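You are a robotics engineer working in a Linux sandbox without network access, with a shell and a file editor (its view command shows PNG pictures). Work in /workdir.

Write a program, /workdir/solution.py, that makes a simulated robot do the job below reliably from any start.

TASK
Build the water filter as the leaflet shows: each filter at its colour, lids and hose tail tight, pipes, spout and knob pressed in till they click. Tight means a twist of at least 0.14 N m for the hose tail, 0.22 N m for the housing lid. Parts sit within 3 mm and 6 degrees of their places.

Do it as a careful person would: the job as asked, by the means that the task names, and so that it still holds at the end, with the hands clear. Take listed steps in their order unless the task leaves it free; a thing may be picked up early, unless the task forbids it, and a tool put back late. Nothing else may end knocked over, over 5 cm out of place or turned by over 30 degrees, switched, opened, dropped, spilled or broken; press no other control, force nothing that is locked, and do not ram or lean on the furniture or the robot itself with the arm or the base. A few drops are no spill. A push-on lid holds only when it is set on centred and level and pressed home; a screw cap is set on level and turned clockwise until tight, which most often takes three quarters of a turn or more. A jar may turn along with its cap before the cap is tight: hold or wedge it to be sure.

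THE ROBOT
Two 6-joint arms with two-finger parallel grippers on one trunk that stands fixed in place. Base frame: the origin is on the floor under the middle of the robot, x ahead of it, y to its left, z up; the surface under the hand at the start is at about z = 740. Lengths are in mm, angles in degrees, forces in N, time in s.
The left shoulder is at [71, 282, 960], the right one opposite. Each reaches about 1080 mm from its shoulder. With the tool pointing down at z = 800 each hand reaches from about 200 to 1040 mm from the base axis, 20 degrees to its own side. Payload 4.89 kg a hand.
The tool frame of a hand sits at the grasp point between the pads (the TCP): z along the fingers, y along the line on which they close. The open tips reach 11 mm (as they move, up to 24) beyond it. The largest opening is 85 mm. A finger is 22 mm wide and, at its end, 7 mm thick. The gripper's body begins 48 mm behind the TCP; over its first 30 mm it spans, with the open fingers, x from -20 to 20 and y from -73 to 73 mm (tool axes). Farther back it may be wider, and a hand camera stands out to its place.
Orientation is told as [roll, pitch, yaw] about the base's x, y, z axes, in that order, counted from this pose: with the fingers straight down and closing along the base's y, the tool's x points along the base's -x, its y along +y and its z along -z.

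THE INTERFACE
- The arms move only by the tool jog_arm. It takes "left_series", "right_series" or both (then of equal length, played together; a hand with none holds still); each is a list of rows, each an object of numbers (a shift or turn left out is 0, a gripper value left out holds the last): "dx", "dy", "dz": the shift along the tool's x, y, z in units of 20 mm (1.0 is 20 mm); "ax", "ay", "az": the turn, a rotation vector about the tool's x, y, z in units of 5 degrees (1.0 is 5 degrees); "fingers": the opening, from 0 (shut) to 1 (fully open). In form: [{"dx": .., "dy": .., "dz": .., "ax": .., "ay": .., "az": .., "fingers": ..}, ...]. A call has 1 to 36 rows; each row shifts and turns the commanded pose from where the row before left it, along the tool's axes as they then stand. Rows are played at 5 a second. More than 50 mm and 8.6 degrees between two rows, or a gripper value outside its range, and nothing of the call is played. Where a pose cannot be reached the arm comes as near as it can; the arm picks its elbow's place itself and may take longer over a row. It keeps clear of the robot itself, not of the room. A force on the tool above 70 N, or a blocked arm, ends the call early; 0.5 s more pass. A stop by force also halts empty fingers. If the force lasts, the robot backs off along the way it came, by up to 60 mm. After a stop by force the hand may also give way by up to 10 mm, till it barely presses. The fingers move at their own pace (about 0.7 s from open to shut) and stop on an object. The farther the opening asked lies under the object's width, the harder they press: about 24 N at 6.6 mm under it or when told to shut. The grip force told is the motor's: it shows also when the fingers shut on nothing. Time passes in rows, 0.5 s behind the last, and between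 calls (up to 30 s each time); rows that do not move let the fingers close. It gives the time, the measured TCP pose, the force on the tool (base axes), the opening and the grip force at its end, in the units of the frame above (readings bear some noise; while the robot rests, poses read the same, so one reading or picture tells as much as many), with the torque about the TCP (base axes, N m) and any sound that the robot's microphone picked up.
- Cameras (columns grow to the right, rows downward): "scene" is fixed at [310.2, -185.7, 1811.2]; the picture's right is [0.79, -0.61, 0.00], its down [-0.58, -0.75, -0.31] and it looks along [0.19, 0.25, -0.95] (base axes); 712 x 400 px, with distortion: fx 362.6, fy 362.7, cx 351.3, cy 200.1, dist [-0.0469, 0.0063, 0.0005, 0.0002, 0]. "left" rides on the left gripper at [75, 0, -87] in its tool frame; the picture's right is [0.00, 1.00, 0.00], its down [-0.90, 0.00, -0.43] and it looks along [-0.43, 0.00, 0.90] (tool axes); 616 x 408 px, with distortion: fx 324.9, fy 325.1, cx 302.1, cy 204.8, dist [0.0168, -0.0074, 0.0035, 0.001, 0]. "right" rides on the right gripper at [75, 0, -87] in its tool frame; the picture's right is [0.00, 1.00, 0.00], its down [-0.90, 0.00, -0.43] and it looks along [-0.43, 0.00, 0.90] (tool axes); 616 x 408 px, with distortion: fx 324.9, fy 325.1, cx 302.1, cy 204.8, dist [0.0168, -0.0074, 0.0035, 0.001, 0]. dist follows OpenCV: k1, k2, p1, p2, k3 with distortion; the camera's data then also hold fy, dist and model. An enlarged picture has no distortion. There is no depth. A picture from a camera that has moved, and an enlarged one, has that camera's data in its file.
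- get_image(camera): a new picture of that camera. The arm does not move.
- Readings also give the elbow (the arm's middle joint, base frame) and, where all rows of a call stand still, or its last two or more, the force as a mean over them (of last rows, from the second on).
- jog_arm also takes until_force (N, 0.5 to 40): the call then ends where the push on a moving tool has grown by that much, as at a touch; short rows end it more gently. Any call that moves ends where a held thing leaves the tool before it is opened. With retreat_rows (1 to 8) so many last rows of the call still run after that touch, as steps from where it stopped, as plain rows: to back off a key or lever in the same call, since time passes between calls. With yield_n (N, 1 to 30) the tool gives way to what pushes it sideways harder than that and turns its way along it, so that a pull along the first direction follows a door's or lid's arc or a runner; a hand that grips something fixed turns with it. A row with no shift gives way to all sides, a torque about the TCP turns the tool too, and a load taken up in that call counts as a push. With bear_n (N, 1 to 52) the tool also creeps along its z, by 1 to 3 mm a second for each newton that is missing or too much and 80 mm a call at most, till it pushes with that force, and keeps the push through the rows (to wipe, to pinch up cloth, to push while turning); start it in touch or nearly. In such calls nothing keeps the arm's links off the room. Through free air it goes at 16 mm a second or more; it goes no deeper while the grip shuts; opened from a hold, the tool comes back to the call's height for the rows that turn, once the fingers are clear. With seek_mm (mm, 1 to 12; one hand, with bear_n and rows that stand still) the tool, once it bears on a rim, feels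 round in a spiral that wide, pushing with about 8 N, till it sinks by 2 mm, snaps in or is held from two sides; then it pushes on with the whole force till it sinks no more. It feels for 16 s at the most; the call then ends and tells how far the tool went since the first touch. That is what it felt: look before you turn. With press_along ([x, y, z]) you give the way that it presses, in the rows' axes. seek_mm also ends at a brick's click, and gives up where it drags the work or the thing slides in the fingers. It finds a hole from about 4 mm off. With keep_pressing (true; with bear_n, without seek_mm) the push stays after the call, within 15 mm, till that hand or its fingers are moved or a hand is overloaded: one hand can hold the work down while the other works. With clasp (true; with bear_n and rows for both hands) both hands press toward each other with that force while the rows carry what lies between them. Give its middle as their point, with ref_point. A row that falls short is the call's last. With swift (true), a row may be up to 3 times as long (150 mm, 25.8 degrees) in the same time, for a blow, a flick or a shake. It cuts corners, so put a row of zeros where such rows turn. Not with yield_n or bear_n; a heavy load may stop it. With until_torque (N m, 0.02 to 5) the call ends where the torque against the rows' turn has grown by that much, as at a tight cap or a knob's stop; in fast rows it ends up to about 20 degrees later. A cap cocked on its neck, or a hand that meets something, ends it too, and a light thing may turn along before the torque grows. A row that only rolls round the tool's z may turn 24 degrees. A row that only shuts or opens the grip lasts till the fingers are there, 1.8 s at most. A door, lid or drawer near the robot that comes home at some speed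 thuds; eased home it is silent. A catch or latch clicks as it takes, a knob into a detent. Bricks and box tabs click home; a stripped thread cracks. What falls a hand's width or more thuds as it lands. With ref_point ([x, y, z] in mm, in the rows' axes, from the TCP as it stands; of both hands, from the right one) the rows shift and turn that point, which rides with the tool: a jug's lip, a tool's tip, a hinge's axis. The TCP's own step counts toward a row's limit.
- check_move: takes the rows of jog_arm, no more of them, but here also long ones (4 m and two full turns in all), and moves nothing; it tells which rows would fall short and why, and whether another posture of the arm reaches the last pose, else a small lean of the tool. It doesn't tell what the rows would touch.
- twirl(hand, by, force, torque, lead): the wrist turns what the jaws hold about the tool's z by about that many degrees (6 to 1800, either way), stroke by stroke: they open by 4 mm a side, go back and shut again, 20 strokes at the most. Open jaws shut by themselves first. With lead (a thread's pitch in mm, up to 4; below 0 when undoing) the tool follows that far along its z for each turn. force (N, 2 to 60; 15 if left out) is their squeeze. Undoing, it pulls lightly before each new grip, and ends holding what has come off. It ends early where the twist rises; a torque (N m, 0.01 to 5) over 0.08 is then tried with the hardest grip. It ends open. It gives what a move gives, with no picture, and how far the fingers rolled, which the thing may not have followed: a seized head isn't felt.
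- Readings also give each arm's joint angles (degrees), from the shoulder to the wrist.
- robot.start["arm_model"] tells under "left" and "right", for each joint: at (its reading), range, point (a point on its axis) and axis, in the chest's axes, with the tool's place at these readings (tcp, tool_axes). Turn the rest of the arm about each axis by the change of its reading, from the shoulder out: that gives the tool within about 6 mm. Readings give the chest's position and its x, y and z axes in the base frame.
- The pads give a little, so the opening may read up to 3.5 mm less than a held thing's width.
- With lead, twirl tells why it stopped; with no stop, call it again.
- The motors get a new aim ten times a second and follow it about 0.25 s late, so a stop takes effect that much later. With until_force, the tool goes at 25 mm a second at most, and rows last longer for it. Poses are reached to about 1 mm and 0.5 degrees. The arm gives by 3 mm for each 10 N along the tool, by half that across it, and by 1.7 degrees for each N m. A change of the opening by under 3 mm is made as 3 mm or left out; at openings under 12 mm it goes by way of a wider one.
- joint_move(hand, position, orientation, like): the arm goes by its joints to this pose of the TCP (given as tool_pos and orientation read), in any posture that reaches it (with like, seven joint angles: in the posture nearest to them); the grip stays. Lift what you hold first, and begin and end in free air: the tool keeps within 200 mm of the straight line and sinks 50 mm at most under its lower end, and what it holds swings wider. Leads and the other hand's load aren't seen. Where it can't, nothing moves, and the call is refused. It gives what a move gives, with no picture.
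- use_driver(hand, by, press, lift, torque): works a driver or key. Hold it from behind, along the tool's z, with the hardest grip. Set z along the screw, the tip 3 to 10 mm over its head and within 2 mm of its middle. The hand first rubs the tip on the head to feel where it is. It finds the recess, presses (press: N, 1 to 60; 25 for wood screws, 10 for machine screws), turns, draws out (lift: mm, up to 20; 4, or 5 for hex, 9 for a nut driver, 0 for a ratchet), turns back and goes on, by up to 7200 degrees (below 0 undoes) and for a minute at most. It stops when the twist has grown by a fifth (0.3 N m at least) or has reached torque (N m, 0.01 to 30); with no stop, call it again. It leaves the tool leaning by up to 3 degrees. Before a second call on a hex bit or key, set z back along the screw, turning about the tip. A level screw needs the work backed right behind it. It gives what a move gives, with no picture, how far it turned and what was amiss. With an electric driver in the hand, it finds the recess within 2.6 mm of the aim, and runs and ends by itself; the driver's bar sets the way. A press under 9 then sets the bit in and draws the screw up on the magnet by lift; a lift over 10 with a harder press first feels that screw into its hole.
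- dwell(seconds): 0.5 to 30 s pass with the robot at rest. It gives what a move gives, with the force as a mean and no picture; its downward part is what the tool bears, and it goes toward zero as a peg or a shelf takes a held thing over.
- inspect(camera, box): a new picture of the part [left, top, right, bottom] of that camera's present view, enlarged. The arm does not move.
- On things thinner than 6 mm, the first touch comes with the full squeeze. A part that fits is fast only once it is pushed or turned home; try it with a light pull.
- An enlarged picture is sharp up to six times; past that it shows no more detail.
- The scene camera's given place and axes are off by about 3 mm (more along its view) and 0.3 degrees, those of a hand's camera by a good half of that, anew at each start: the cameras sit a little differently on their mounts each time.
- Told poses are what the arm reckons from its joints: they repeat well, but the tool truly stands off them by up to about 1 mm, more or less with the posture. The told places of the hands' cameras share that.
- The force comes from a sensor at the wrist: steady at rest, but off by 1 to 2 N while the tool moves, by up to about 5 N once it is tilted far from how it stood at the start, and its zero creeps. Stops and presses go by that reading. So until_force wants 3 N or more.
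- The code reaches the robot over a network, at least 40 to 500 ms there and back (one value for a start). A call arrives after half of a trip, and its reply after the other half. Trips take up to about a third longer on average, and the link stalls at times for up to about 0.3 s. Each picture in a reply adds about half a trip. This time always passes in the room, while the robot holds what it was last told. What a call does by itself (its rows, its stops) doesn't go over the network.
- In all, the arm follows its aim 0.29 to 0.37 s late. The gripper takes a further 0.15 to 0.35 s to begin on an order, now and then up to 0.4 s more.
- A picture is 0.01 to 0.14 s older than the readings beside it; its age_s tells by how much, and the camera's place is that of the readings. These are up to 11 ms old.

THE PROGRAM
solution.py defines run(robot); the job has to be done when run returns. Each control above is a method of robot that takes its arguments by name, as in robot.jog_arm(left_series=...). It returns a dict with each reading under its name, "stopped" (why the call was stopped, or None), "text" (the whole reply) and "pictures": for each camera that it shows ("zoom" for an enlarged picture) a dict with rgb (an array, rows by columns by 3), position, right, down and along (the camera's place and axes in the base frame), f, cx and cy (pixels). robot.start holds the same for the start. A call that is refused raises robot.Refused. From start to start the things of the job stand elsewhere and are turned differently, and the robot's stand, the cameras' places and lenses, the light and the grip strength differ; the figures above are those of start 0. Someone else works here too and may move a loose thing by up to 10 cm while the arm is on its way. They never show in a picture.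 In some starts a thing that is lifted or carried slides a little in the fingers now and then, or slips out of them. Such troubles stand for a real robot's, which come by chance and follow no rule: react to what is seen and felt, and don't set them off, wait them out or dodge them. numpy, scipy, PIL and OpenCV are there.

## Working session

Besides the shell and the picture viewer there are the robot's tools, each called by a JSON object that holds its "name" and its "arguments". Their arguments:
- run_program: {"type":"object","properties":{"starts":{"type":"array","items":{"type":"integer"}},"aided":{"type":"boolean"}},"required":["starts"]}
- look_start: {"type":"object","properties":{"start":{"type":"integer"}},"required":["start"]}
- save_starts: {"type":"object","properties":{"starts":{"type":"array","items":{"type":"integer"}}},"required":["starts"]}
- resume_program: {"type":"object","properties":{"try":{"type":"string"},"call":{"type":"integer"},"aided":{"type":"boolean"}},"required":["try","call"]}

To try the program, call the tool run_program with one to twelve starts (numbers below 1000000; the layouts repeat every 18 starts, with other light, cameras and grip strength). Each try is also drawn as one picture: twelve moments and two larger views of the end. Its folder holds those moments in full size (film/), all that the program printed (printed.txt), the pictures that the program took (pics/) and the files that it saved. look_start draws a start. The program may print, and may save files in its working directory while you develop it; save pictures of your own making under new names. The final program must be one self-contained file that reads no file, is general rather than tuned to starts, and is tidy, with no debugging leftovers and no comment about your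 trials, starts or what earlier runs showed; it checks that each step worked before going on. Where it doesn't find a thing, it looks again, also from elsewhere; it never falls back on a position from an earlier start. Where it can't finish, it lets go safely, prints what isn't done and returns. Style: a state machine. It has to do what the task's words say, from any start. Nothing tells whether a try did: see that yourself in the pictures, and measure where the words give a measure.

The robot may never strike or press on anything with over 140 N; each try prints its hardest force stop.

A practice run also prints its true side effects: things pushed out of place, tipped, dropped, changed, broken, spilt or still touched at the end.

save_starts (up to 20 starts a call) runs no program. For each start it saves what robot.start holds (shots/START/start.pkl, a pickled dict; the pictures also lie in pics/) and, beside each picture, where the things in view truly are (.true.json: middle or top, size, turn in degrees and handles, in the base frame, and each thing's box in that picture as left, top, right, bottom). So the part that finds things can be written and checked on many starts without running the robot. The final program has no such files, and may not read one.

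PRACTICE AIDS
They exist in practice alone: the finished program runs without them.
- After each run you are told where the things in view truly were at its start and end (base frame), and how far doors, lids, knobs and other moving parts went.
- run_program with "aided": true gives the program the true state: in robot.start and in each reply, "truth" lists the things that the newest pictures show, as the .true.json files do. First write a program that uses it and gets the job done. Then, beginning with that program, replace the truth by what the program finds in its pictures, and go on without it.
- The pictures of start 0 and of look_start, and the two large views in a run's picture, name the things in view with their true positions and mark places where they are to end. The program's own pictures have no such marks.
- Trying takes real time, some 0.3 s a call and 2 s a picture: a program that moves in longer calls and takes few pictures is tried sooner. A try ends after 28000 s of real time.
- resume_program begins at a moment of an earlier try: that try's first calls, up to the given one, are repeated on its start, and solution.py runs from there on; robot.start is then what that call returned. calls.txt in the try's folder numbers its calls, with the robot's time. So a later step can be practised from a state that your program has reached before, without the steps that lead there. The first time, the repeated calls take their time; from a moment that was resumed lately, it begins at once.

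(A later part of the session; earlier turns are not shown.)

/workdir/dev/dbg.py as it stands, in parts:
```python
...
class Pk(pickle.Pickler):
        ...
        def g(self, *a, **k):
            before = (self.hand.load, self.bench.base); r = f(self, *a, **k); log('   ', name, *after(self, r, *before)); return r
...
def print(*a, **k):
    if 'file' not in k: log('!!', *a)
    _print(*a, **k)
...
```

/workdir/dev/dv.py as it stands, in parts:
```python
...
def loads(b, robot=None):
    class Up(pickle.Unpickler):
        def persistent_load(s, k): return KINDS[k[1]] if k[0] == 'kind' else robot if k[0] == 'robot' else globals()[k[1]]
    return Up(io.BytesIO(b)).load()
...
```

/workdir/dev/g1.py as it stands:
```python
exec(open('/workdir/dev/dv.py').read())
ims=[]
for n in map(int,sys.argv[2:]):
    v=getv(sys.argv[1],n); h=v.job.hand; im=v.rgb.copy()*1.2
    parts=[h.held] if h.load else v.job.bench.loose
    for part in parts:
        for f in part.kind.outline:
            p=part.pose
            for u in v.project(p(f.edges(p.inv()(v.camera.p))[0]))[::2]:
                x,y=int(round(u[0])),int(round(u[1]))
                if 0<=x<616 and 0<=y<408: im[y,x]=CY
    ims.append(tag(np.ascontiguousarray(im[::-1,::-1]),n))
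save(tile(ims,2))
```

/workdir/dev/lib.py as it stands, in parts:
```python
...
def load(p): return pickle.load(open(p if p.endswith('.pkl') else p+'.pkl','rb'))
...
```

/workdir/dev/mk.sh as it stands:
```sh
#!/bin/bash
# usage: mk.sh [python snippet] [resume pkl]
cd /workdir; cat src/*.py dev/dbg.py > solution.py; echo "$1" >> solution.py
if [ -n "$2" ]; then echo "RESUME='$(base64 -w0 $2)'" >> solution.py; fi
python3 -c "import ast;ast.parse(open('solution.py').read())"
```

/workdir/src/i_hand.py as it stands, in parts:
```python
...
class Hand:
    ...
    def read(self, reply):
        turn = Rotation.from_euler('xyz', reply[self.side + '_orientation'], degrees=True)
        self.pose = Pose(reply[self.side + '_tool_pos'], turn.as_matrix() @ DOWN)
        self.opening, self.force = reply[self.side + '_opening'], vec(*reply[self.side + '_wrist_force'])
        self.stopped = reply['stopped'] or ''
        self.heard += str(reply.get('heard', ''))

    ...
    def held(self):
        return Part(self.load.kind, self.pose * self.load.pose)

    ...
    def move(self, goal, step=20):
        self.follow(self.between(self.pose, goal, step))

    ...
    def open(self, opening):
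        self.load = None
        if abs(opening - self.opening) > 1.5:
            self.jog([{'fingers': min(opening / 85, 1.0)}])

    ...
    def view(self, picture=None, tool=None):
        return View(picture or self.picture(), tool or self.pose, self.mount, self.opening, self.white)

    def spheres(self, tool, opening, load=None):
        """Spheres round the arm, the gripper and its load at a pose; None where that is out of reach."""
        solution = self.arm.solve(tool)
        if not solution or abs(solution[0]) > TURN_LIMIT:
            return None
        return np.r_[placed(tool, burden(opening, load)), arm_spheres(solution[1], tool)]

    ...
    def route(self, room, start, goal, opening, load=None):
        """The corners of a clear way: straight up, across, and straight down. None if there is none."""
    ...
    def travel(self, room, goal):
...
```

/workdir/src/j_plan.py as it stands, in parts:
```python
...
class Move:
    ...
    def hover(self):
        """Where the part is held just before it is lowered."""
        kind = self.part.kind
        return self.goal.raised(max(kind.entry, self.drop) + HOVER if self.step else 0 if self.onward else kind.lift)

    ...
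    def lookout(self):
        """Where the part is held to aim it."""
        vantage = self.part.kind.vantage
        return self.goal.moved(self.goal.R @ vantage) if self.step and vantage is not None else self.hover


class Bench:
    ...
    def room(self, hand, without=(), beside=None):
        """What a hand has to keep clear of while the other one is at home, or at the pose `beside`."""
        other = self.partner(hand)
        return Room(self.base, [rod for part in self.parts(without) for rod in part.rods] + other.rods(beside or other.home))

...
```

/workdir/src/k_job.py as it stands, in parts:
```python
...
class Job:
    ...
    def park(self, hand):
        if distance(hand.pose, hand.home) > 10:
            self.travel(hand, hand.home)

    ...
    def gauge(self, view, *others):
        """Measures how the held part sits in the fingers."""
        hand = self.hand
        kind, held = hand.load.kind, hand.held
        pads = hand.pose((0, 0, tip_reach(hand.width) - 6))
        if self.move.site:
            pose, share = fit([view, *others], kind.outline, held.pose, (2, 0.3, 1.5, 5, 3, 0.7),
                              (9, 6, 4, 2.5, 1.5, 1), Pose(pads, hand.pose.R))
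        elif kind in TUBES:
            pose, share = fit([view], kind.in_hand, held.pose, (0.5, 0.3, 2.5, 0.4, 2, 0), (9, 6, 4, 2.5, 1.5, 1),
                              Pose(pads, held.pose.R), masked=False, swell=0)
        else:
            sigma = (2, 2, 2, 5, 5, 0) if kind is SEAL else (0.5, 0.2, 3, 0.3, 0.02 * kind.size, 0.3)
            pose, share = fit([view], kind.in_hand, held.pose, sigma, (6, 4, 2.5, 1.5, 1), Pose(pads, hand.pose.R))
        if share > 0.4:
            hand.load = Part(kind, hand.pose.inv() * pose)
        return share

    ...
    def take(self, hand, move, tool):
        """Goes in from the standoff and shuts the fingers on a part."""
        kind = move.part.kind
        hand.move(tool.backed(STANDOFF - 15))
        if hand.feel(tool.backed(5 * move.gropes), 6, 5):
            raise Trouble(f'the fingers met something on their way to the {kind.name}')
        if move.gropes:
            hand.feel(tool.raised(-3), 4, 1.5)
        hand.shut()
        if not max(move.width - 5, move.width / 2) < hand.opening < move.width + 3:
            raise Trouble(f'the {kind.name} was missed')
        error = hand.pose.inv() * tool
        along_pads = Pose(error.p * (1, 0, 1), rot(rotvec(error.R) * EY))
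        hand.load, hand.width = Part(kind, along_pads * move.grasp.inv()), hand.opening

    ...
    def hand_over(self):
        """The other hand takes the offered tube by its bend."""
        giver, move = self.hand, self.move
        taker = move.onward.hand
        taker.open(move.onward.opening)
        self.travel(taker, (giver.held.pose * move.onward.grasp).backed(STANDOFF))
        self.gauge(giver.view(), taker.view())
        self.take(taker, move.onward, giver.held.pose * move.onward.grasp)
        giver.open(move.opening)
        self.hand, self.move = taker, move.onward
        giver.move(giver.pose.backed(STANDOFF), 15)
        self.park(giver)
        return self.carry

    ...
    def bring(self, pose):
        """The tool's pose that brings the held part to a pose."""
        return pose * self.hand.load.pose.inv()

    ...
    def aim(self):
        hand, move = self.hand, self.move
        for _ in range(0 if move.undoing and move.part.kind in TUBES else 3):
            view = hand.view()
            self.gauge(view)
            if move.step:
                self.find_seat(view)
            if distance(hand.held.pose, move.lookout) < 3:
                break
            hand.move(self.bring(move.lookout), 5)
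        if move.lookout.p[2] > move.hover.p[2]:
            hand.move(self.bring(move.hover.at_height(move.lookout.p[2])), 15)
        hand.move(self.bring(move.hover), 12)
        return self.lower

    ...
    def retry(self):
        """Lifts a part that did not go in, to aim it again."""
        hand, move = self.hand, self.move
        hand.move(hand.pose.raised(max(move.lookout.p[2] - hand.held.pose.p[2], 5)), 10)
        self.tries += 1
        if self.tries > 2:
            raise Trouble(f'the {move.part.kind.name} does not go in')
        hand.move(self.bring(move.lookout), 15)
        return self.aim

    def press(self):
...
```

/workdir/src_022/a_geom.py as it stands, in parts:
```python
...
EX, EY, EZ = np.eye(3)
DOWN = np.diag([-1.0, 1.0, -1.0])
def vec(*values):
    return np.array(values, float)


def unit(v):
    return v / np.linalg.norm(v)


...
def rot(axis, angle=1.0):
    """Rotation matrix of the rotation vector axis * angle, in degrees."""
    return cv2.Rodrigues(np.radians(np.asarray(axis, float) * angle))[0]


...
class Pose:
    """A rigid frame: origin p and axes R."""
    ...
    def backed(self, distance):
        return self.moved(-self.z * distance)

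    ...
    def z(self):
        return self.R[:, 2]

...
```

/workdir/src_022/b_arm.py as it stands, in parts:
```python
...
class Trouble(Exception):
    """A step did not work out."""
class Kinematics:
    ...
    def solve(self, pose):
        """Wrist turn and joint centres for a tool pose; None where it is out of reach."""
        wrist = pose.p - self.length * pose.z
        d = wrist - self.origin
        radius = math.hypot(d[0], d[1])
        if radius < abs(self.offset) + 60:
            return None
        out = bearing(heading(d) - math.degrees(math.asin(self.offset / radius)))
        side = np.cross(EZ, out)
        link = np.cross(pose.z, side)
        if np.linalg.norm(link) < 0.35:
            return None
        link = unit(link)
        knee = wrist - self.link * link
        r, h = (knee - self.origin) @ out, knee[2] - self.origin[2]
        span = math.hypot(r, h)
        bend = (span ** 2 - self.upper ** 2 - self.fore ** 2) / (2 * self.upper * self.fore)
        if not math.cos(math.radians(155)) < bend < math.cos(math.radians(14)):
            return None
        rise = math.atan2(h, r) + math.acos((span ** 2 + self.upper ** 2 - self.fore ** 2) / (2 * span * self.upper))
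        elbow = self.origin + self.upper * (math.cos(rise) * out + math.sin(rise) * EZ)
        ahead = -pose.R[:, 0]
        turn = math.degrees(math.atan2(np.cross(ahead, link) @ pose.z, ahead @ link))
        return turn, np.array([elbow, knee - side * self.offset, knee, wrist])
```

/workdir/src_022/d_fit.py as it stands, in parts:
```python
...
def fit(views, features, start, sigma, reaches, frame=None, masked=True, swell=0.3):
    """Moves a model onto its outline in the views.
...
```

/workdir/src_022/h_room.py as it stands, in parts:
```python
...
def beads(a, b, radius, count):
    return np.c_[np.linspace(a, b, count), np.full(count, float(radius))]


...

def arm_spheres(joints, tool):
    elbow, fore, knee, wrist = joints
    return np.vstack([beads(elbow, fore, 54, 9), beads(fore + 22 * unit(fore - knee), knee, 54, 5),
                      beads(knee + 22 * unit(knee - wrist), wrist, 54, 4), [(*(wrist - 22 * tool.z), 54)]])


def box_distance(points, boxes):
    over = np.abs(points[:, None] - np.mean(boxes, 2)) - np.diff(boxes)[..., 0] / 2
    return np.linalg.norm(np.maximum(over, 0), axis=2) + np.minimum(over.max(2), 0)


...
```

View /workdir/dev/v.png

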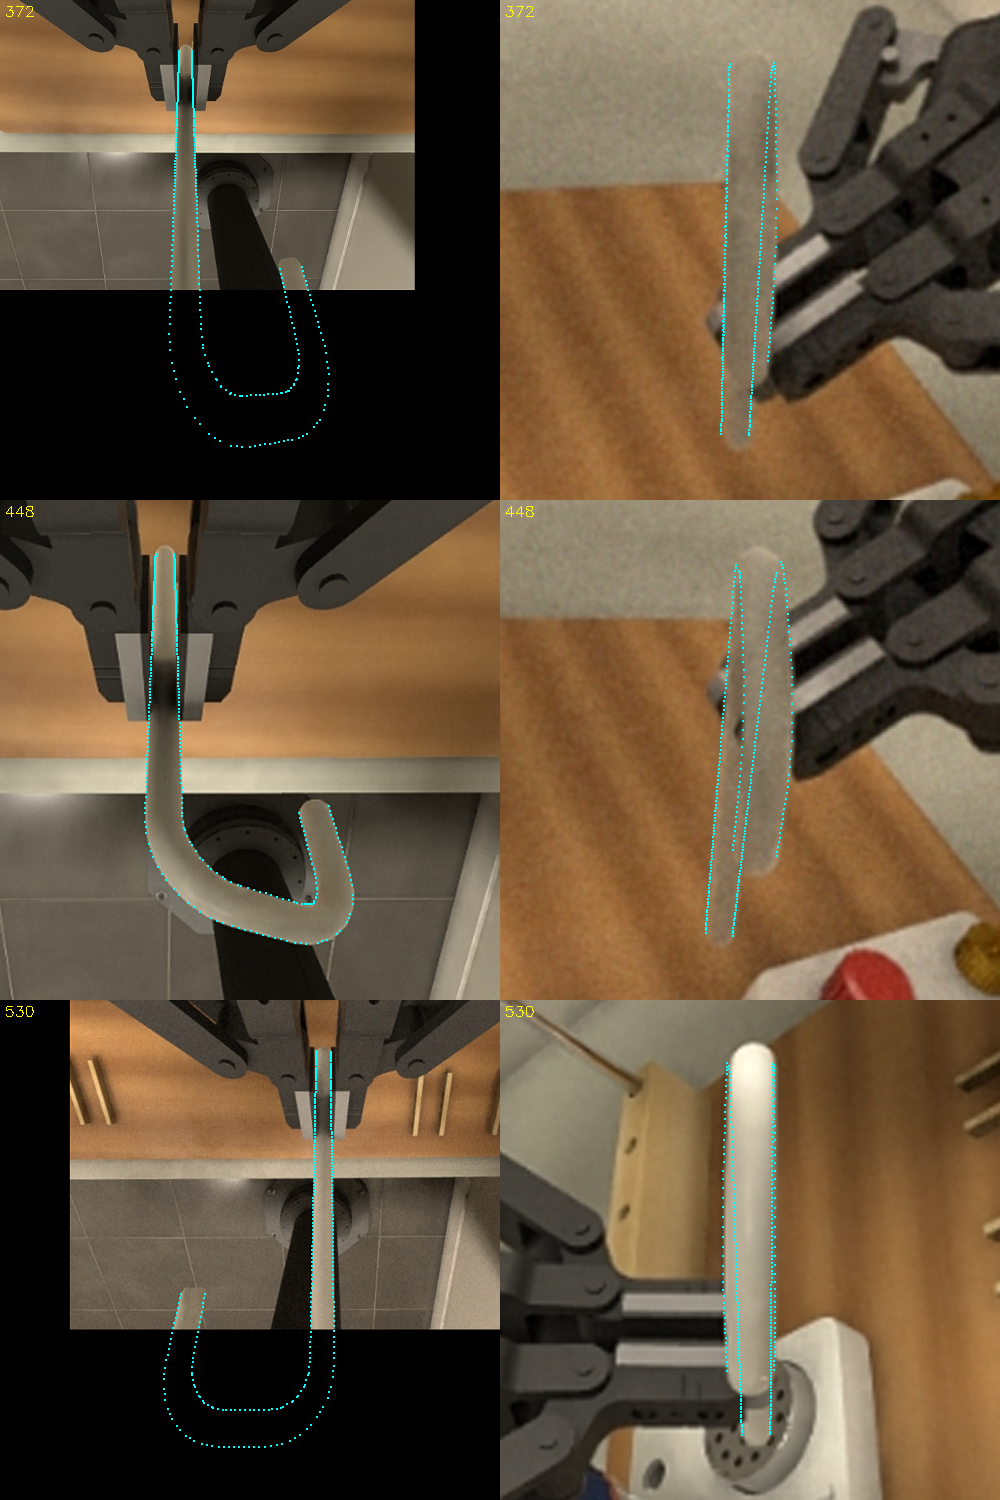

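```bash
cd /workdir && grep -n "^  655 \|^  654 " runs/023_start279/log.txt | cut -c1-400; sed -n '650,660p' runs/023_start279/calls.txt | cut -c1-200; cat > dev/g3.py <<'EOF'
exec(open('/workdir/dev/dv.py').read())
for n in (369,445,527,653):
    j=loads(load(f'/workdir/runs/023_start279/s{n}_hand_over')[2]); g=j.hand; m=j.move; t=m.onward.hand
    tool=g.held.pose*m.onward.grasp
    for d in (70,0):
        T=tool.backed(d); s=t.spheres(T,22); gs=g.spheres(g.pose,10)
        D=np.linalg.norm(s[:,None,:3]-gs[None,:,:3],axis=2)-s[:,None,3]-gs[None,:,3]; i,k=np.unravel_index(D.argmin(),D.shape)
        na=19; Da=D[-na:].min(),D[:,-na:].min()
        print(n,d,T.p.round(),Rotation.from_matrix(T.R@DOWN).as_euler('xyz',degrees=True).round(),'turn',round(t.arm.solve(T)[0]),'gap',D.min().round(),np.round(Da),'side',round(float(T.z@np.cross(EZ,unit((t.arm.solve(T)[1][2]-t.arm.origin)*(1,1,0)))),2), t.arm.solve(T)[1].round().tolist())
EOF
python3 dev/g3.py; python3 dev/g1.py 023 558 560 562 564
```

```text
467:  654 t1639.8 r 1  [330.5, -399.7, 1099.8] [-0.1, -0.2, 0.2] F [-0.1, -0.7, 0.3] M [0.09, 0.0, 0.01] op 24.4 0.1  
468:  655 t1643.3 r 16  [457.6, 103.8, 1040.1] [-26.0, -33.7, 54.5] F [0.2, -1.1, 1.2] M [0.02, 0.13, 0.14] op 24.4 0.1  
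650 1630.3 s jog_arm
651 1632.4 s jog_arm
652 1632.7 s get_image
653 1637.9 s jog_arm
654 1639.8 s jog_arm
655 1643.3 s jog_arm
656 1645.2 s jog_arm
657 1648.9 s jog_arm
658 1654.1 s jog_arm
659 1655.1 s jog_arm
660 1660.7 s jog_arm
369 70 [ 472.  148. 1061.] [-31. -32.  74.] turn 22 gap 83.0 [197. 158.] side -0.43 [[146.0, -324.0, 1365.0], [372.0, -69.0, 1171.0], [272.0, 20.0, 1171.0], [322.0, 76.0, 1237.0]]
369 0 [ 516.  168. 1010.] [-31. -32.  74.] turn 24 gap 53.0 [176. 139.] side -0.4 [[189.0, -284.0, 1341.0], [411.0, -50.0, 1120.0], [314.0, 42.0, 1120.0], [365.0, 97.0, 1186.0]]
445 70 [ 498.  147. 1017.] [-31. -32.  74.] turn 24 gap 71.0 [197. 162.] side -0.41 [[172.0, -303.0, 1353.0], [393.0, -71.0, 1127.0], [296.0, 22.0, 1127.0], [348.0, 76.0, 1193.0]]
445 0 [541. 168. 966.] [-31. -32.  74.] turn 25 gap 28.0 [171. 145.] side -0.38 [[216.0, -265.0, 1324.0], [432.0, -51.0, 1076.0], [338.0, 44.0, 1076.0], [391.0, 96.0, 1142.0]]
527 70 [ 452.  -23. 1043.] [  46.  -14. -104.] turn -63 gap 110.0 [284. 195.] side 0.41 [[91.0, 395.0, 1383.0], [324.0, 206.0, 1131.0], [240.0, 102.0, 1131.0], [292.0, 59.0, 1205.0]]
527 0 [499. -47. 996.] [  46.  -14. -104.] turn -64 gap 75.0 [229. 165.] side 0.37 [[153.0, 348.0, 1368.0], [367.0, 183.0, 1084.0], [285.0, 77.0, 1084.0], [338.0, 36.0, 1158.0]]
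653 70 [ 478.  183. 1031.] [-36. -35.  66.] turn 11 gap 75.0 [108.  93.] side -0.62 [[172.0, -265.0, 1339.0], [365.0, 1.0, 1126.0], [257.0, 80.0, 1126.0], [301.0, 141.0, 1191.0]]
653 0 [529. 195. 984.] [-36. -35.  66.] turn 13 gap 44.0 [98. 98.] side -0.58 [[211.0, -234.0, 1311.0], [409.0, 11.0, 1078.0], [305.0, 95.0, 1078.0], [352.0, 153.0, 1145.0]]
```

View /workdir/dev/v.png

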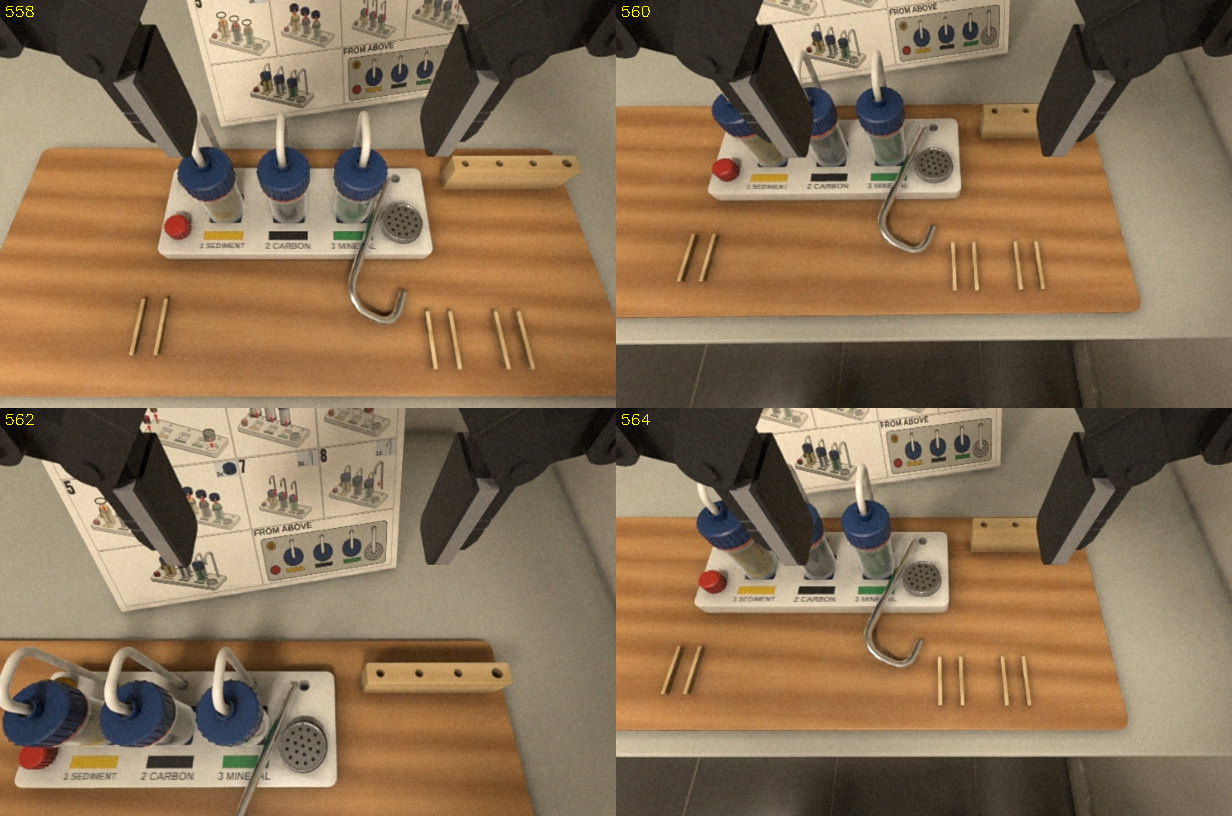

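```bash
cd /workdir && python3 - <<'EOF'
import pickle,numpy as np
s=pickle.load(open('shots/0/start.pkl','rb'))
for h in ('left','right'):
    m=s['arm_model'][h]
    print(h,m['at'],m['range']); print(np.round(m['point']).tolist()); print(np.round(m['axis'],2).tolist())
EOF
cat > dev/g4.py <<'EOF'
exec(open('/workdir/dev/dv.py').read())
j=loads(load(f'/workdir/runs/023_start279/s653_hand_over')[2]); g=j.hand; t=j.move.onward.hand
T=Pose([457.6,103.8,1040.1],Rotation.from_euler('xyz',[-26,-33.7,54.5],degrees=True).as_matrix()@DOWN)
print(t.arm.solve(T), t.arm.origin, g.arm.solve(g.pose))
G=(g.held.pose*j.move.onward.grasp).backed(70)
way=t.route(j.bench.room(t,beside=g.pose),t.home,G,24)
for p in way[::3]+way[-1:]: print(p.p.round(),round(t.arm.solve(p)[0]),t.arm.solve(p)[1].round().tolist())
EOF
python3 dev/g4.py
```

```text
left [-4.36, 12.49, 0.0, 82.54, 95.07, 89.96, -4.36] [[-170.0, 170.0], [-95.0, 112.0], [0.0, 0.0], [2.0, 164.0], [-66.0, 273.0], [-170.0, 170.0], [-175.0, 175.0]]
[[60.0, 420.0, 0.0], [70.0, 282.0, 0.0], [70.0, 282.0, 0.0], [152.0, 420.0, 415.0], [542.0, 450.0, 381.0], [551.0, 323.0, 381.0], [651.0, 331.0, 281.0]]
[[0.0, 0.0, -1.0], [-0.08, 1.0, 0.0], [0.0, 0.0, 0.0], [-0.08, 1.0, 0.0], [0.08, -1.0, 0.0], [1.0, 0.08, 0.0], [-0.0, 0.0, 1.0]]
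right [-6.72, 14.88, 0.0, 88.25, 103.08, 90.2, -6.73] [[-170.0, 170.0], [-95.0, 112.0], [0.0, 0.0], [2.0, 164.0], [-66.0, 273.0], [-170.0, 170.0], [-175.0, 175.0]]
[[60.0, -420.0, 0.0], [76.0, -283.0, 0.0], [76.0, -283.0, 0.0], [169.0, -426.0, 411.0], [548.0, -470.0, 322.0], [563.0, -344.0, 322.0], [662.0, -356.0, 222.0]]
[[0.0, 0.0, 1.0], [0.12, 0.99, 0.0], [0.0, 0.0, 0.0], [0.12, 0.99, 0.0], [-0.12, -0.99, 0.0], [-0.99, 0.12, 0.0], [-0.0, -0.0, -1.0]]
(4.61535829857265, array([[ 133.27979505, -334.51571978, 1369.69460183],
       [ 349.97702994,  -81.72834312, 1162.89533014],
       [ 248.25263582,    5.4729848 , 1162.89533014],
       [ 301.12148921,   67.14695476, 1221.09303092]])) [  60.  -420.   959.9] (-10.83754598702055, array([[ 344.92230623,  340.7399011 , 1265.13480862],
       [ 709.857725  ,  239.22163893, 1164.22027804],
       [ 673.95953436,  110.17568253, 1164.22027804],
       [ 743.68362491,   90.77973426, 1095.24516822]]))
[ 330. -400. 1100.] 25 [[-170.0, -311.0, 1300.0], [182.0, -478.0, 1342.0], [240.0, -357.0, 1342.0], [330.0, -400.0, 1342.0]]
[ 341. -357. 1095.] 21 [[-182.0, -347.0, 1301.0], [192.0, -460.0, 1331.0], [231.0, -332.0, 1331.0], [326.0, -361.0, 1337.0]]
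[ 352. -315. 1090.] 16 [[-182.0, -386.0, 1307.0], [206.0, -440.0, 1319.0], [224.0, -308.0, 1319.0], [323.0, -322.0, 1330.0]]
[ 362. -272. 1085.] 11 [[-169.0, -423.0, 1318.0], [223.0, -418.0, 1305.0], [221.0, -284.0, 1305.0], [319.0, -282.0, 1323.0]]
[ 373. -229. 1080.] 6 [[-144.0, -453.0, 1332.0], [241.0, -391.0, 1290.0], [220.0, -258.0, 1290.0], [315.0, -243.0, 1314.0]]
[ 384. -187. 1075.] 3 [[-109.0, -471.0, 1347.0], [260.0, -359.0, 1275.0], [221.0, -231.0, 1275.0], [312.0, -204.0, 1305.0]]
[ 395. -144. 1069.] 1 [[-69.0, -477.0, 1361.0], [278.0, -324.0, 1259.0], [224.0, -202.0, 1259.0], [309.0, -164.0, 1295.0]]
[ 406. -102. 1064.] -1 [[-27.0, -470.0, 1373.0], [294.0, -286.0, 1244.0], [227.0, -170.0, 1244.0], [307.0, -125.0, 1284.0]]
[ 417.  -59. 1059.] -1 [[13.0, -453.0, 1381.0], [308.0, -246.0, 1227.0], [231.0, -136.0, 1227.0], [304.0, -85.0, 1272.0]]
[ 427.  -16. 1054.] -1 [[50.0, -428.0, 1385.0], [321.0, -204.0, 1211.0], [235.0, -101.0, 1211.0], [303.0, -46.0, 1260.0]]
[ 438.   26. 1049.] 1 [[83.0, -398.0, 1384.0], [332.0, -162.0, 1194.0], [240.0, -64.0, 1194.0], [301.0, -6.0, 1246.0]]
[ 449.   69. 1044.] 3 [[113.0, -364.0, 1378.0], [342.0, -118.0, 1176.0], [244.0, -26.0, 1176.0], [301.0, 34.0, 1232.0]]
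[ 460.  112. 1039.] 5 [[138.0, -327.0, 1367.0], [351.0, -74.0, 1158.0], [249.0, 13.0, 1158.0], [300.0, 74.0, 1217.0]]
[ 471.  154. 1034.] 8 [[160.0, -290.0, 1352.0], [360.0, -29.0, 1139.0], [253.0, 53.0, 1139.0], [301.0, 114.0, 1202.0]]
[ 478.  183. 1031.] 11 [[172.0, -265.0, 1339.0], [365.0, 1.0, 1126.0], [257.0, 80.0, 1126.0], [301.0, 141.0, 1191.0]]
```

```bash
cd /workdir && dev/mk.sh "
def run(robot):
    h = Hand(robot, 'right'); Hand(robot, 'left').move(tool_pose((500, 500, 1100)), 46); h.move(h.home, 46)
    for e in ([-36,-35,66], [0,-55,0], [0,0,0], [0,-55,45]):
      R = Rotation.from_euler('xyz', e, degrees=True).as_matrix() @ DOWN
      for y in (183, 0, -150):
        for z in (800, 900, 1000, 1100):
          last = None
          for x in range(600, 200, -25):
            g = Pose((x, y, z), R); s = h.arm.solve(g)
            if not s: break
            c = h.pose.inv() * g
            r = robot.check_move(right_series=[dict(zip(('dx','dy','dz','ax','ay','az'), np.r_[c.p/20, rotvec(c.R)/5].tolist()))])
            t = r['text']
            if x == 600 and y == 183 and z == 800: log(t)
            if 'short' in t and 'no row' not in t.lower():
                log(e, (x, y, z), s[1][1:].round().tolist(), 'r', np.hypot(*s[1][1:, :2].T).round(), t[:260].replace(chr(10), ' ')); break
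          else: log(e, (x, y, z), 'free', s[1][1:].round().tolist())
"
```

```text
(no output)
```

{"name": "run_program", "arguments": {"starts": [279], "aided": true}}

```text
start 279: the program ran to its end; ended at 175 s after 676 calls; force stops 0; side effects: none; picture: runs/024_start279/film.png
truly, at the start (base frame, mm): drip cup middle [560.0, -93.0, 763.0], turned 159.0 degrees; filter housing middle [810.0, 509.0, 766.0], turned 7.0 degrees; sediment filter middle [723.0, 232.0, 798.0], turned 165.0 degrees; housing seal middle [581.0, 185.0, 761.0], turned -90.0 degrees; filter housing middle [693.0, 382.0, 802.0], turned 76.0 degrees; carbon filter middle [575.0, 276.0, 798.0], turned -137.0 degrees; housing seal middle [566.0, -168.0, 761.0], turned -90.0 degrees; filter housing middle [552.0, 379.0, 802.0], turned 8.0 degrees; mineral filter middle [817.0, 284.0, 798.0], turned -94.0 degrees; housing seal middle [566.0, -252.0, 761.0], turned -90.0 degrees; hose tail middle [613.0, 92.0, 763.0], turned -69.0 degrees; flow knob middle [596.0, 10.0, 760.0], turned -90.0 degrees; housing lid middle [661.0, -230.0, 768.0], turned -90.0 degrees; link pipe middle [761.0, -221.0, 835.0], turned -90.0 degrees; housing lid middle [657.0, -401.0, 765.0], turned 170.0 degrees; link pipe middle [761.0, -267.0, 835.0], turned -90.0 degrees
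truly, at the end (base frame, mm): drip cup middle [560.0, -93.0, 763.0], turned 159.0 degrees; filter housing middle [810.0, 509.0, 766.0], turned 7.0 degrees; sediment filter middle [723.0, 232.0, 798.0], turned 165.0 degrees; housing seal middle [581.0, 185.0, 761.0], turned -90.0 degrees; filter housing middle [693.0, 382.0, 802.0], turned 76.0 degrees; carbon filter middle [575.0, 276.0, 798.0], turned -137.0 degrees; housing seal middle [566.0, -168.0, 761.0], turned -90.0 degrees; filter housing middle [552.0, 379.0, 802.0], turned 8.0 degrees; mineral filter middle [817.0, 284.0, 798.0], turned -94.0 degrees; housing seal middle [566.0, -252.0, 761.0], turned -90.0 degrees; hose tail middle [613.0, 92.0, 763.0], turned -69.0 degrees; flow knob middle [596.0, 10.0, 760.0], turned -90.0 degrees; housing lid middle [661.0, -230.0, 768.0], turned -90.0 degrees; link pipe middle [761.0, -221.0, 835.0], turned -90.0 degrees; housing lid middle [657.0, -401.0, 765.0], turned 170.0 degrees; link pipe middle [761.0, -267.0, 835.0], turned -90.0 degrees
```

```bash
cd /workdir && cut -c1-330 runs/024*/log.txt | head -60
```

```text
every row is in reach
[-36, -35, 66] (250, 183, 800) [[180.0, 19.0, 912.0], [51.0, 54.0, 912.0], [74.0, 138.0, 960.0]] r [181.  75. 157.] right hand would fall short: row 1 (row 1: the arm would meet the robot's body; short by 10.0 mm and 1.0 degrees; no clear posture reaches the last pose from here; it does with the tool turned by [-3.0, 15.0, 1.0] 
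[-36, -35, 66] (225, 183, 900) free [[160.0, 22.0, 1015.0], [30.0, 52.0, 1015.0], [49.0, 138.0, 1060.0]]
[-36, -35, 66] (250, 183, 1000) [[180.0, 19.0, 1112.0], [51.0, 54.0, 1112.0], [74.0, 138.0, 1160.0]] r [181.  75. 157.] right hand would fall short: row 1 (row 1: the arm would meet the other arm; short by 5.0 mm and 1.0 degrees; no clear posture reaches the last pose from here; it does with the tool turned by [-3.0, 15.0, 1.0] 
[-36, -35, 66] (225, 183, 1100) free [[160.0, 22.0, 1215.0], [30.0, 52.0, 1215.0], [49.0, 138.0, 1260.0]]
[-36, -35, 66] (250, 0, 800) [[165.0, -173.0, 904.0], [42.0, -121.0, 904.0], [74.0, -45.0, 960.0]] r [239. 128.  87.] right hand would fall short: row 1 (row 1: the arm would meet the robot's body; short by 7.0 mm and 1.0 degrees; no clear posture reaches the last pose from here; it does with the tool turned by [-9.0, 10.0, -7.0
[-36, -35, 66] (225, 0, 900) free [[148.0, -169.0, 1007.0], [21.0, -125.0, 1007.0], [49.0, -45.0, 1060.0]]
[-36, -35, 66] (225, 0, 1000) free [[148.0, -169.0, 1107.0], [21.0, -125.0, 1107.0], [49.0, -45.0, 1160.0]]
[-36, -35, 66] (225, 0, 1100) free [[148.0, -169.0, 1207.0], [21.0, -125.0, 1207.0], [49.0, -45.0, 1260.0]]
[-36, -35, 66] (400, -150, 800) [[221.0, -344.0, 886.0], [164.0, -223.0, 886.0], [224.0, -195.0, 960.0]] r [409. 277. 297.] right hand would fall short: row 1 (row 1: the arm would meet the robot's body; short by 110.0 mm and 20.0 degrees; another posture of the arm reaches the last pose)
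[-36, -35, 66] (225, -150, 1100) free [[118.0, -333.0, 1196.0], [7.0, -258.0, 1196.0], [49.0, -195.0, 1260.0]]
every row is in reach
[0, -55, 0] (350, 183, 800) [[244.0, 52.0, 893.0], [119.0, 100.0, 893.0], [152.0, 183.0, 939.0]] r [250. 156. 238.] right hand would fall short: row 1 (row 1: the arm would meet the other arm; short by 4.0 mm and 0.0 degrees; no clear posture reaches the last pose from here; it does with the tool turned by [6.0, 11.0, 9.0] degre
[0, -55, 0] (350, 183, 900) [[244.0, 52.0, 993.0], [119.0, 100.0, 993.0], [152.0, 183.0, 1039.0]] r [250. 156. 238.] right hand would fall short: row 1 (row 1: the arm would meet the other arm; short by 7.0 mm and 1.0 degrees; no clear posture reaches the last pose from here; it does with the tool turned by [0.0, 15.0, 0.0] degr
[0, -55, 0] (250, 183, 1000) [[163.0, 61.0, 1110.0], [32.0, 89.0, 1110.0], [52.0, 183.0, 1139.0]] r [174.  95. 190.] right hand would fall short: row 1 (row 1: the arm would meet the other arm; short by 14.0 mm and 1.0 degrees; no clear posture reaches the last pose from here; it does with the tool turned by [0.0, 15.0, 0.0] deg
[0, -55, 0] (350, 183, 1100) [[244.0, 52.0, 1193.0], [119.0, 100.0, 1193.0], [152.0, 183.0, 1239.0]] r [250. 156. 238.] right hand would fall short: row 1 (row 1: the arm would meet the other arm; short by 5.0 mm and 0.0 degrees; no clear posture reaches the last pose from here; it does with the tool turned by [6.0, 11.0, 9.0] d
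[0, -55, 0] (300, 0, 800) [[189.0, -134.0, 888.0], [66.0, -79.0, 888.0], [102.0, 0.0, 939.0]] r [231. 103. 102.] right hand would fall short: row 1 (row 1: the arm would meet the robot's body; short by 24.0 mm and 3.0 degrees; no clear posture reaches the last pose from here; it does with the tool turned by [-6.0, 11.0, -9.0] de
[0, -55, 0] (225, 0, 900) free [[134.0, -124.0, 1006.0], [4.0, -92.0, 1006.0], [27.0, 0.0, 1039.0]]
[0, -55, 0] (225, 0, 1000) free [[134.0, -124.0, 1106.0], [4.0, -92.0, 1106.0], [27.0, 0.0, 1139.0]]
[0, -55, 0] (225, 0, 1100) free [[134.0, -124.0, 1206.0], [4.0, -92.0, 1206.0], [27.0, 0.0, 1239.0]]
[0, -55, 0] (400, -150, 800) [[228.0, -297.0, 863.0], [149.0, -189.0, 863.0], [202.0, -150.0, 939.0]] r [374. 240. 251.] right hand would fall short: row 1 (row 1: the arm would meet the robot's body; short by 122.0 mm and 17.0 degrees; another posture of the arm reaches the last pose)
[0, -55, 0] (225, -150, 1000) free [[117.0, -282.0, 1091.0], [-7.0, -231.0, 1091.0], [27.0, -150.0, 1139.0]]
[0, -55, 0] (225, -150, 1100) free [[117.0, -282.0, 1191.0], [-7.0, -231.0, 1191.0], [27.0, -150.0, 1239.0]]
every row is in reach
[0, 0, 0] (225, 183, 800) free [[297.0, 32.0, 1042.0], [179.0, 95.0, 1042.0], [225.0, 183.0, 1042.0]]
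[0, 0, 0] (225, 183, 900) free [[297.0, 32.0, 1142.0], [179.0, 95.0, 1142.0], [225.0, 183.0, 1142.0]]
[0, 0, 0] (225, 183, 1000) free [[297.0, 32.0, 1242.0], [179.0, 95.0, 1242.0], [225.0, 183.0, 1242.0]]
[0, 0, 0] (225, 183, 1100) free [[297.0, 32.0, 1342.0], [179.0, 95.0, 1342.0], [225.0, 183.0, 1342.0]]
[0, 0, 0] (225, 0, 800) free [[267.0, -162.0, 1042.0], [162.0, -78.0, 1042.0], [225.0, 0.0, 1042.0]]
[0, 0, 0] (225, 0, 900) free [[267.0, -162.0, 1142.0], [162.0, -78.0, 1142.0], [225.0, 0.0, 1142.0]]
[0, 0, 0] (225, 0, 1000) free [[267.0, -162.0, 1242.0], [162.0, -78.0, 1242.0], [225.0, 0.0, 1242.0]]
[0, 0, 0] (225, 0, 1100) free [[267.0, -162.0, 1342.0], [162.0, -78.0, 1342.0], [225.0, 0.0, 1342.0]]
[0, 0, 0] (225, -150, 800) free [[216.0, -317.0, 1042.0], [142.0, -205.0, 1042.0], [225.0, -150.0, 1042.0]]
[0, 0, 0] (225, -150, 900) free [[216.0, -317.0, 1142.0], [142.0, -205.0, 1142.0], [225.0, -150.0, 1142.0]]
[0, 0, 0] (225, -150, 1000) free [[216.0, -317.0, 1242.0], [142.0, -205.0, 1242.0], [225.0, -150.0, 1242.0]]
[0, 0, 0] (225, -150, 1100) free [[216.0, -317.0, 1342.0], [142.0, -205.0, 1342.0], [225.0, -150.0, 1342.0]]
every row is in reach
[0, -55, 45] (325, 183, 800) [[269.0, -77.0, 858.0], [154.0, -7.0, 858.0], [185.0, 43.0, 939.0]] r [280. 155. 190.] right hand would fall short: row 1 (row 1: the arm would meet the robot's body; short by 7.0 mm and 1.0 degrees; no clear posture reaches the last pose from here; it does with the tool turned by [-12.0, 3.0, -9.0] 
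[0, -55, 45] (225, 183, 900) free [[190.0, -60.0, 960.0], [64.0, -15.0, 960.0], [85.0, 43.0, 1039.0]]
[0, -55, 45] (225, 183, 1000) free [[190.0, -60.0, 1060.0], [64.0, -15.0, 1060.0], [85.0, 43.0, 1139.0]]
[0, -55, 45] (225, 183, 1100) free [[190.0, -60.0, 1160.0], [64.0, -15.0, 1160.0], [85.0, 43.0, 1239.0]]
[0, -55, 45] (350, 0, 800) [[244.0, -282.0, 857.0], [164.0, -175.0, 857.0], [210.0, -140.0, 939.0]] r [373. 239. 252.] right hand would fall short: row 1 (row 1: the arm would meet the robot's body; short by 6.0 mm and 1.0 degrees; no clear posture reaches the last pose from here; it does with the tool turned by [-12.0, 3.0, -9.
[0, -55, 45] (225, 0, 900) [[164.0, -263.0, 958.0], [53.0, -189.0, 958.0], [85.0, -140.0, 1039.0]] r [310. 196. 164.] right hand would fall short: row 1 (row 1: the arm would meet the robot's body; short by 106.0 mm and 16.0 degrees; another posture of the arm reaches the last pose)
[0, -55, 45] (225, 0, 1000) free [[164.0, -263.0, 1058.0], [53.0, -189.0, 1058.0], [85.0, -140.0, 1139.0]]
[0, -55, 45] (225, 0, 1100) free [[164.0, -263.0, 1158.0], [53.0, -189.0, 1158.0], [85.0, -140.0, 1239.0]]
[0, -55, 45] (450, -150, 800) [[237.0, -423.0, 868.0], [239.0, -289.0, 868.0], [310.0, -290.0, 939.0]] r [485. 375. 424.] right hand would fall short: row 1 (row 1: the arm would meet the robot's body; short by 130.0 mm and 22.0 degrees; another posture of the arm reaches the last pose)
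```

```bash
cd /workdir && cat > dev/g4.py <<'EOF'
exec(open('/workdir/dev/dv.py').read())
j=loads(load(f'/workdir/runs/023_start279/s653_hand_over')[2]); g=j.hand; t=j.move.onward.hand
t.opening=24.4
G=(g.held.pose*j.move.onward.grasp).backed(70)
def jog(rows,**o):
    p=t.pose
    for r in rows:
        p=p*Pose(20*vec(r['dx'],r['dy'],r['dz']),rot(5*vec(r['ax'],r['ay'],r['az'])))
        s=t.spheres(p,24); gs=g.spheres(g.pose,10); gj=g.arm.solve(g.pose)[1]; gs=np.r_[gs,beads(g.arm.origin,gj[0],60,8)]
        D=np.linalg.norm(s[:,None,:3]-gs[None,:,:3],axis=2)-s[:,None,3]-gs[None,:,3]
        print(p.p.round(),Rotation.from_matrix(p.R@DOWN).as_euler('xyz',degrees=True).round(),round(20*np.linalg.norm([r['dx'],r['dy'],r['dz']])),round(5*np.linalg.norm([r['ax'],r['ay'],r['az']]),1),D.min().round())
    t.pose=p
t.jog=jog
j.travel(t,G)
EOF
python3 dev/g4.py; ls runs/023_start279 | grep -v pkl; grep -c . runs/023_start279/printed.txt
```

```text
[ 330. -399. 1100.] [-0. -0.  0.] 0 0.0 495.0
[ 341. -357. 1095.] [ 0. -4.  4.] 44 5.3 461.0
[ 352. -314. 1090.] [ 1. -7.  8.] 44 5.3 427.0
[ 363. -272. 1085.] [  0. -11.  12.] 44 5.3 396.0
[ 374. -229. 1080.] [ -1. -14.  16.] 44 5.3 360.0
[ 384. -186. 1074.] [ -2. -18.  20.] 44 5.3 324.0
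[ 395. -144. 1069.] [ -4. -21.  25.] 44 5.3 290.0
[ 406. -101. 1064.] [ -7. -24.  29.] 44 5.3 259.0
[ 417.  -59. 1059.] [-10. -27.  34.] 44 5.3 228.0
[ 427.  -16. 1054.] [-13. -29.  39.] 44 5.3 196.0
[ 438.   27. 1049.] [-18. -31.  44.] 44 5.3 165.0
[ 449.   69. 1044.] [-22. -33.  50.] 44 5.3 136.0
[ 460.  112. 1039.] [-27. -34.  56.] 44 5.3 102.0
[ 471.  154. 1034.] [-33. -35.  62.] 44 5.3 80.0
[ 478.  183. 1031.] [-36. -35.  66.] 29 3.5 75.0
[ 478.  183. 1031.] [-36. -35.  66.] 0 0.0 75.0
calls.txt
film
film.png
log.txt
pics
printed.txt
solution.py
8
```

```bash
cd /workdir && cat > dev/ed.py <<'EOF'
import os; os.chdir('/workdir')
def sub(p, old, new, cnt=1):
    s=open(p).read(); assert s.count(old)>=1, (p, old); open(p,'w').write(s.replace(old,new) if cnt==0 else s.replace(old,new,cnt))
def between(p, a, b, new):
    s=open(p).read(); i=s.index(a); j=s.index(b,i); open(p,'w').write(s[:i]+new+s[j:])
A,B,C,D,E,F,G,R,H,J,K=['src/'+f for f in sorted(os.listdir('src')) if f.endswith('.py')]
EOF
python3 - <<'EOF'
exec(open('/workdir/dev/ed.py').read())
sub(B,"return turn, np.array([elbow, knee - side * self.offset, knee, wrist])","""inboard = side * self.offset
        return turn, np.array([self.origin + inboard, elbow + inboard, elbow, knee - inboard, knee, wrist])""")
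between(R,"def arm_spheres","def box_distance",'''def arm_spheres(joints, tool):
    shoulder, upper, elbow, fore, knee, wrist = joints
    return np.vstack([beads(shoulder, upper, 68, 7), beads(elbow, fore, 54, 9), beads(fore + 22 * unit(fore - knee), knee, 54, 5),
                      beads(knee + 22 * unit(knee - wrist), wrist, 54, 4), [(*(wrist - 22 * tool.z), 54)]])


''')
sub(K,'''        if self.move.site:
            pose, share = fit([view, *others], kind.outline, held.pose, (2, 0.3, 1.5, 5, 3, 0.7),
''','''        if self.move.site or others:
            pose, share = fit([view, *others], kind.outline, held.pose, (2, 0.3, 2, 4, 4, 2),
''')
sub(K,'''        self.park(giver)
''','''        self.gauge(taker.view(), giver.view())
        self.park(giver)
''')
sub(K,"hand.opening < move.width + 3:","hand.opening < move.width + 5.5:")
sub(K,'''        self.tries += 1
        if self.tries > 2:
            raise Trouble(f'the {move.part.kind.name} does not go in')
        hand.move(self.bring(move.lookout), 15)
''','''        hand.move(self.bring(move.lookout), 15)
        self.tries += 1
''')
sub(K,'''        if move.lookout.p[2] > move.hover.p[2]:
''','''        if self.tries > 2:
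            raise Trouble(f'the {move.part.kind.name} does not go in')
        if move.lookout.p[2] > move.hover.p[2]:
''')
EOF
python3 dev/t11.py 2 16; python3 dev/t10.py 27,40,54
```

```text
237 580 3 spou -21 -263 288 -90 -> ('right', 90, -90, np.float64(45.0), 15.8, [-130.0, -80.0, 150.0], 45, 30, True) 2.4
248 732 0 link 11 -367 126 90 -> ('right', 90, 75, np.float64(95.0), 19.2, [-130.0, -80.0, 150.0], 30, 180, True) 1.4
235 632 2 link 28 -221 230 90 -> ('right', 90, 90, np.float64(45.0), 14.3, [-130.0, -80.0, 150.0], 45, 180, True) 1.7
275 581 1 link 12 -350 193 -90 -> ('left', 270, 75, np.float64(70.0), 19.2, [-130.0, -80.0, 150.0], 30, 150, True) 2.4
237 580 3 spou -18 -319 238 -90 -> ('right', 90, -90, np.float64(95.0), 16.2, [-130.0, -80.0, 150.0], 45, 30, True) 1.6
248 732 1 link 6 -270 248 90 -> ('right', 270, -90, np.float64(159.0), 2.1, [-161.0, -80.0, 1.0], 90, -90, False) 4.5
235 632 1 link 20 -411 219 90 -> ('right', 90, 90, np.float64(70.0), 14.4, [-130.0, -80.0, 150.0], 45, 180, True) 1.5
275 581 0 link -36 -310 286 90 -> ('left', 285, -105, np.float64(132.5), 7.5, [-235.0, -77.0, 2.0], 90, -90, False) 7.2
237 580 3 spou 43 -457 134 -90 -> ('right', 270, 90, np.float64(70.0), 16.2, [-130.0, -80.0, 150.0], 45, 90, True) 1.6
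248 732 0 link 5 -195 249 90 -> ('right', 90, 105, np.float64(70.0), 18.3, [-130.0, -80.0, 150.0], 60, 180, True) 1.5
235 632 1 link -19 -420 183 -90 -> ('right', 270, 90, np.float64(132.5), 2.1, [-159.0, -67.0, 1.0], 90, -150, False) 5.5
275 581 3 spou 15 -238 223 -90 -> ('left', 270, 90, np.float64(95.0), 16.1, [-130.0, -80.0, 150.0], 45, 150, True) 2.9
237 580 3 spou 15 -408 259 -90 -> ('right', 90, -90, np.float64(70.0), 15.9, [-130.0, -80.0, 150.0], 45, 30, True) 1.5
248 732 1 link 51 -459 305 -90 -> ('right', 270, 105, np.float64(45.0), 19.2, [-130.0, -80.0, 150.0], 60, 120, True) 1.0
235 632 2 link 7 -390 131 -90 -> ('right', 270, 90, np.float64(95.0), 17.4, [-130.0, -80.0, 150.0], 45, 120, True) 1.8
275 581 3 spou 19 -333 206 -90 -> ('left', 270, 90, np.float64(95.0), 15.9, [-130.0, -80.0, 150.0], 45, 150, True) 2.9Traceback (most recent call last):
  File "/workdir/dev/t10.py", line 21, in <module>
    for s in (range(int(sys.argv[1]),int(sys.argv[2])) if len(sys.argv)==3 else map(int,sys.argv[1].split(','))): simulate(*layout(s),s)
                                                                                                                            ~~~~~~^^^
  File "/workdir/dev/t10.py", line 15, in layout
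    room=Room(Pose(),[r for q in L for r in q.rods]); a,pp,_=room.gaps(np.c_[sk+EZ*1,np.zeros(len(sk))])
                                            ^^^^^^
  File "/workdir/src/h_room.py", line 67, in rods
    return [(self.pose(a), self.pose(b), radius) for a, b, radius in self.kind.rods]
             ~~~~~~~~~^^^
  File "/workdir/src/a_geom.py", line 62, in __call__
    return np.asarray(points, float) @ self.R.T + self.p
           ~~~~~~~~~~~~~~~~~~~~~~~~~~~~~~~~~~~~~^~~~~~~~
ValueError: operands could not be broadcast together with shapes (3,) (4,) 
```

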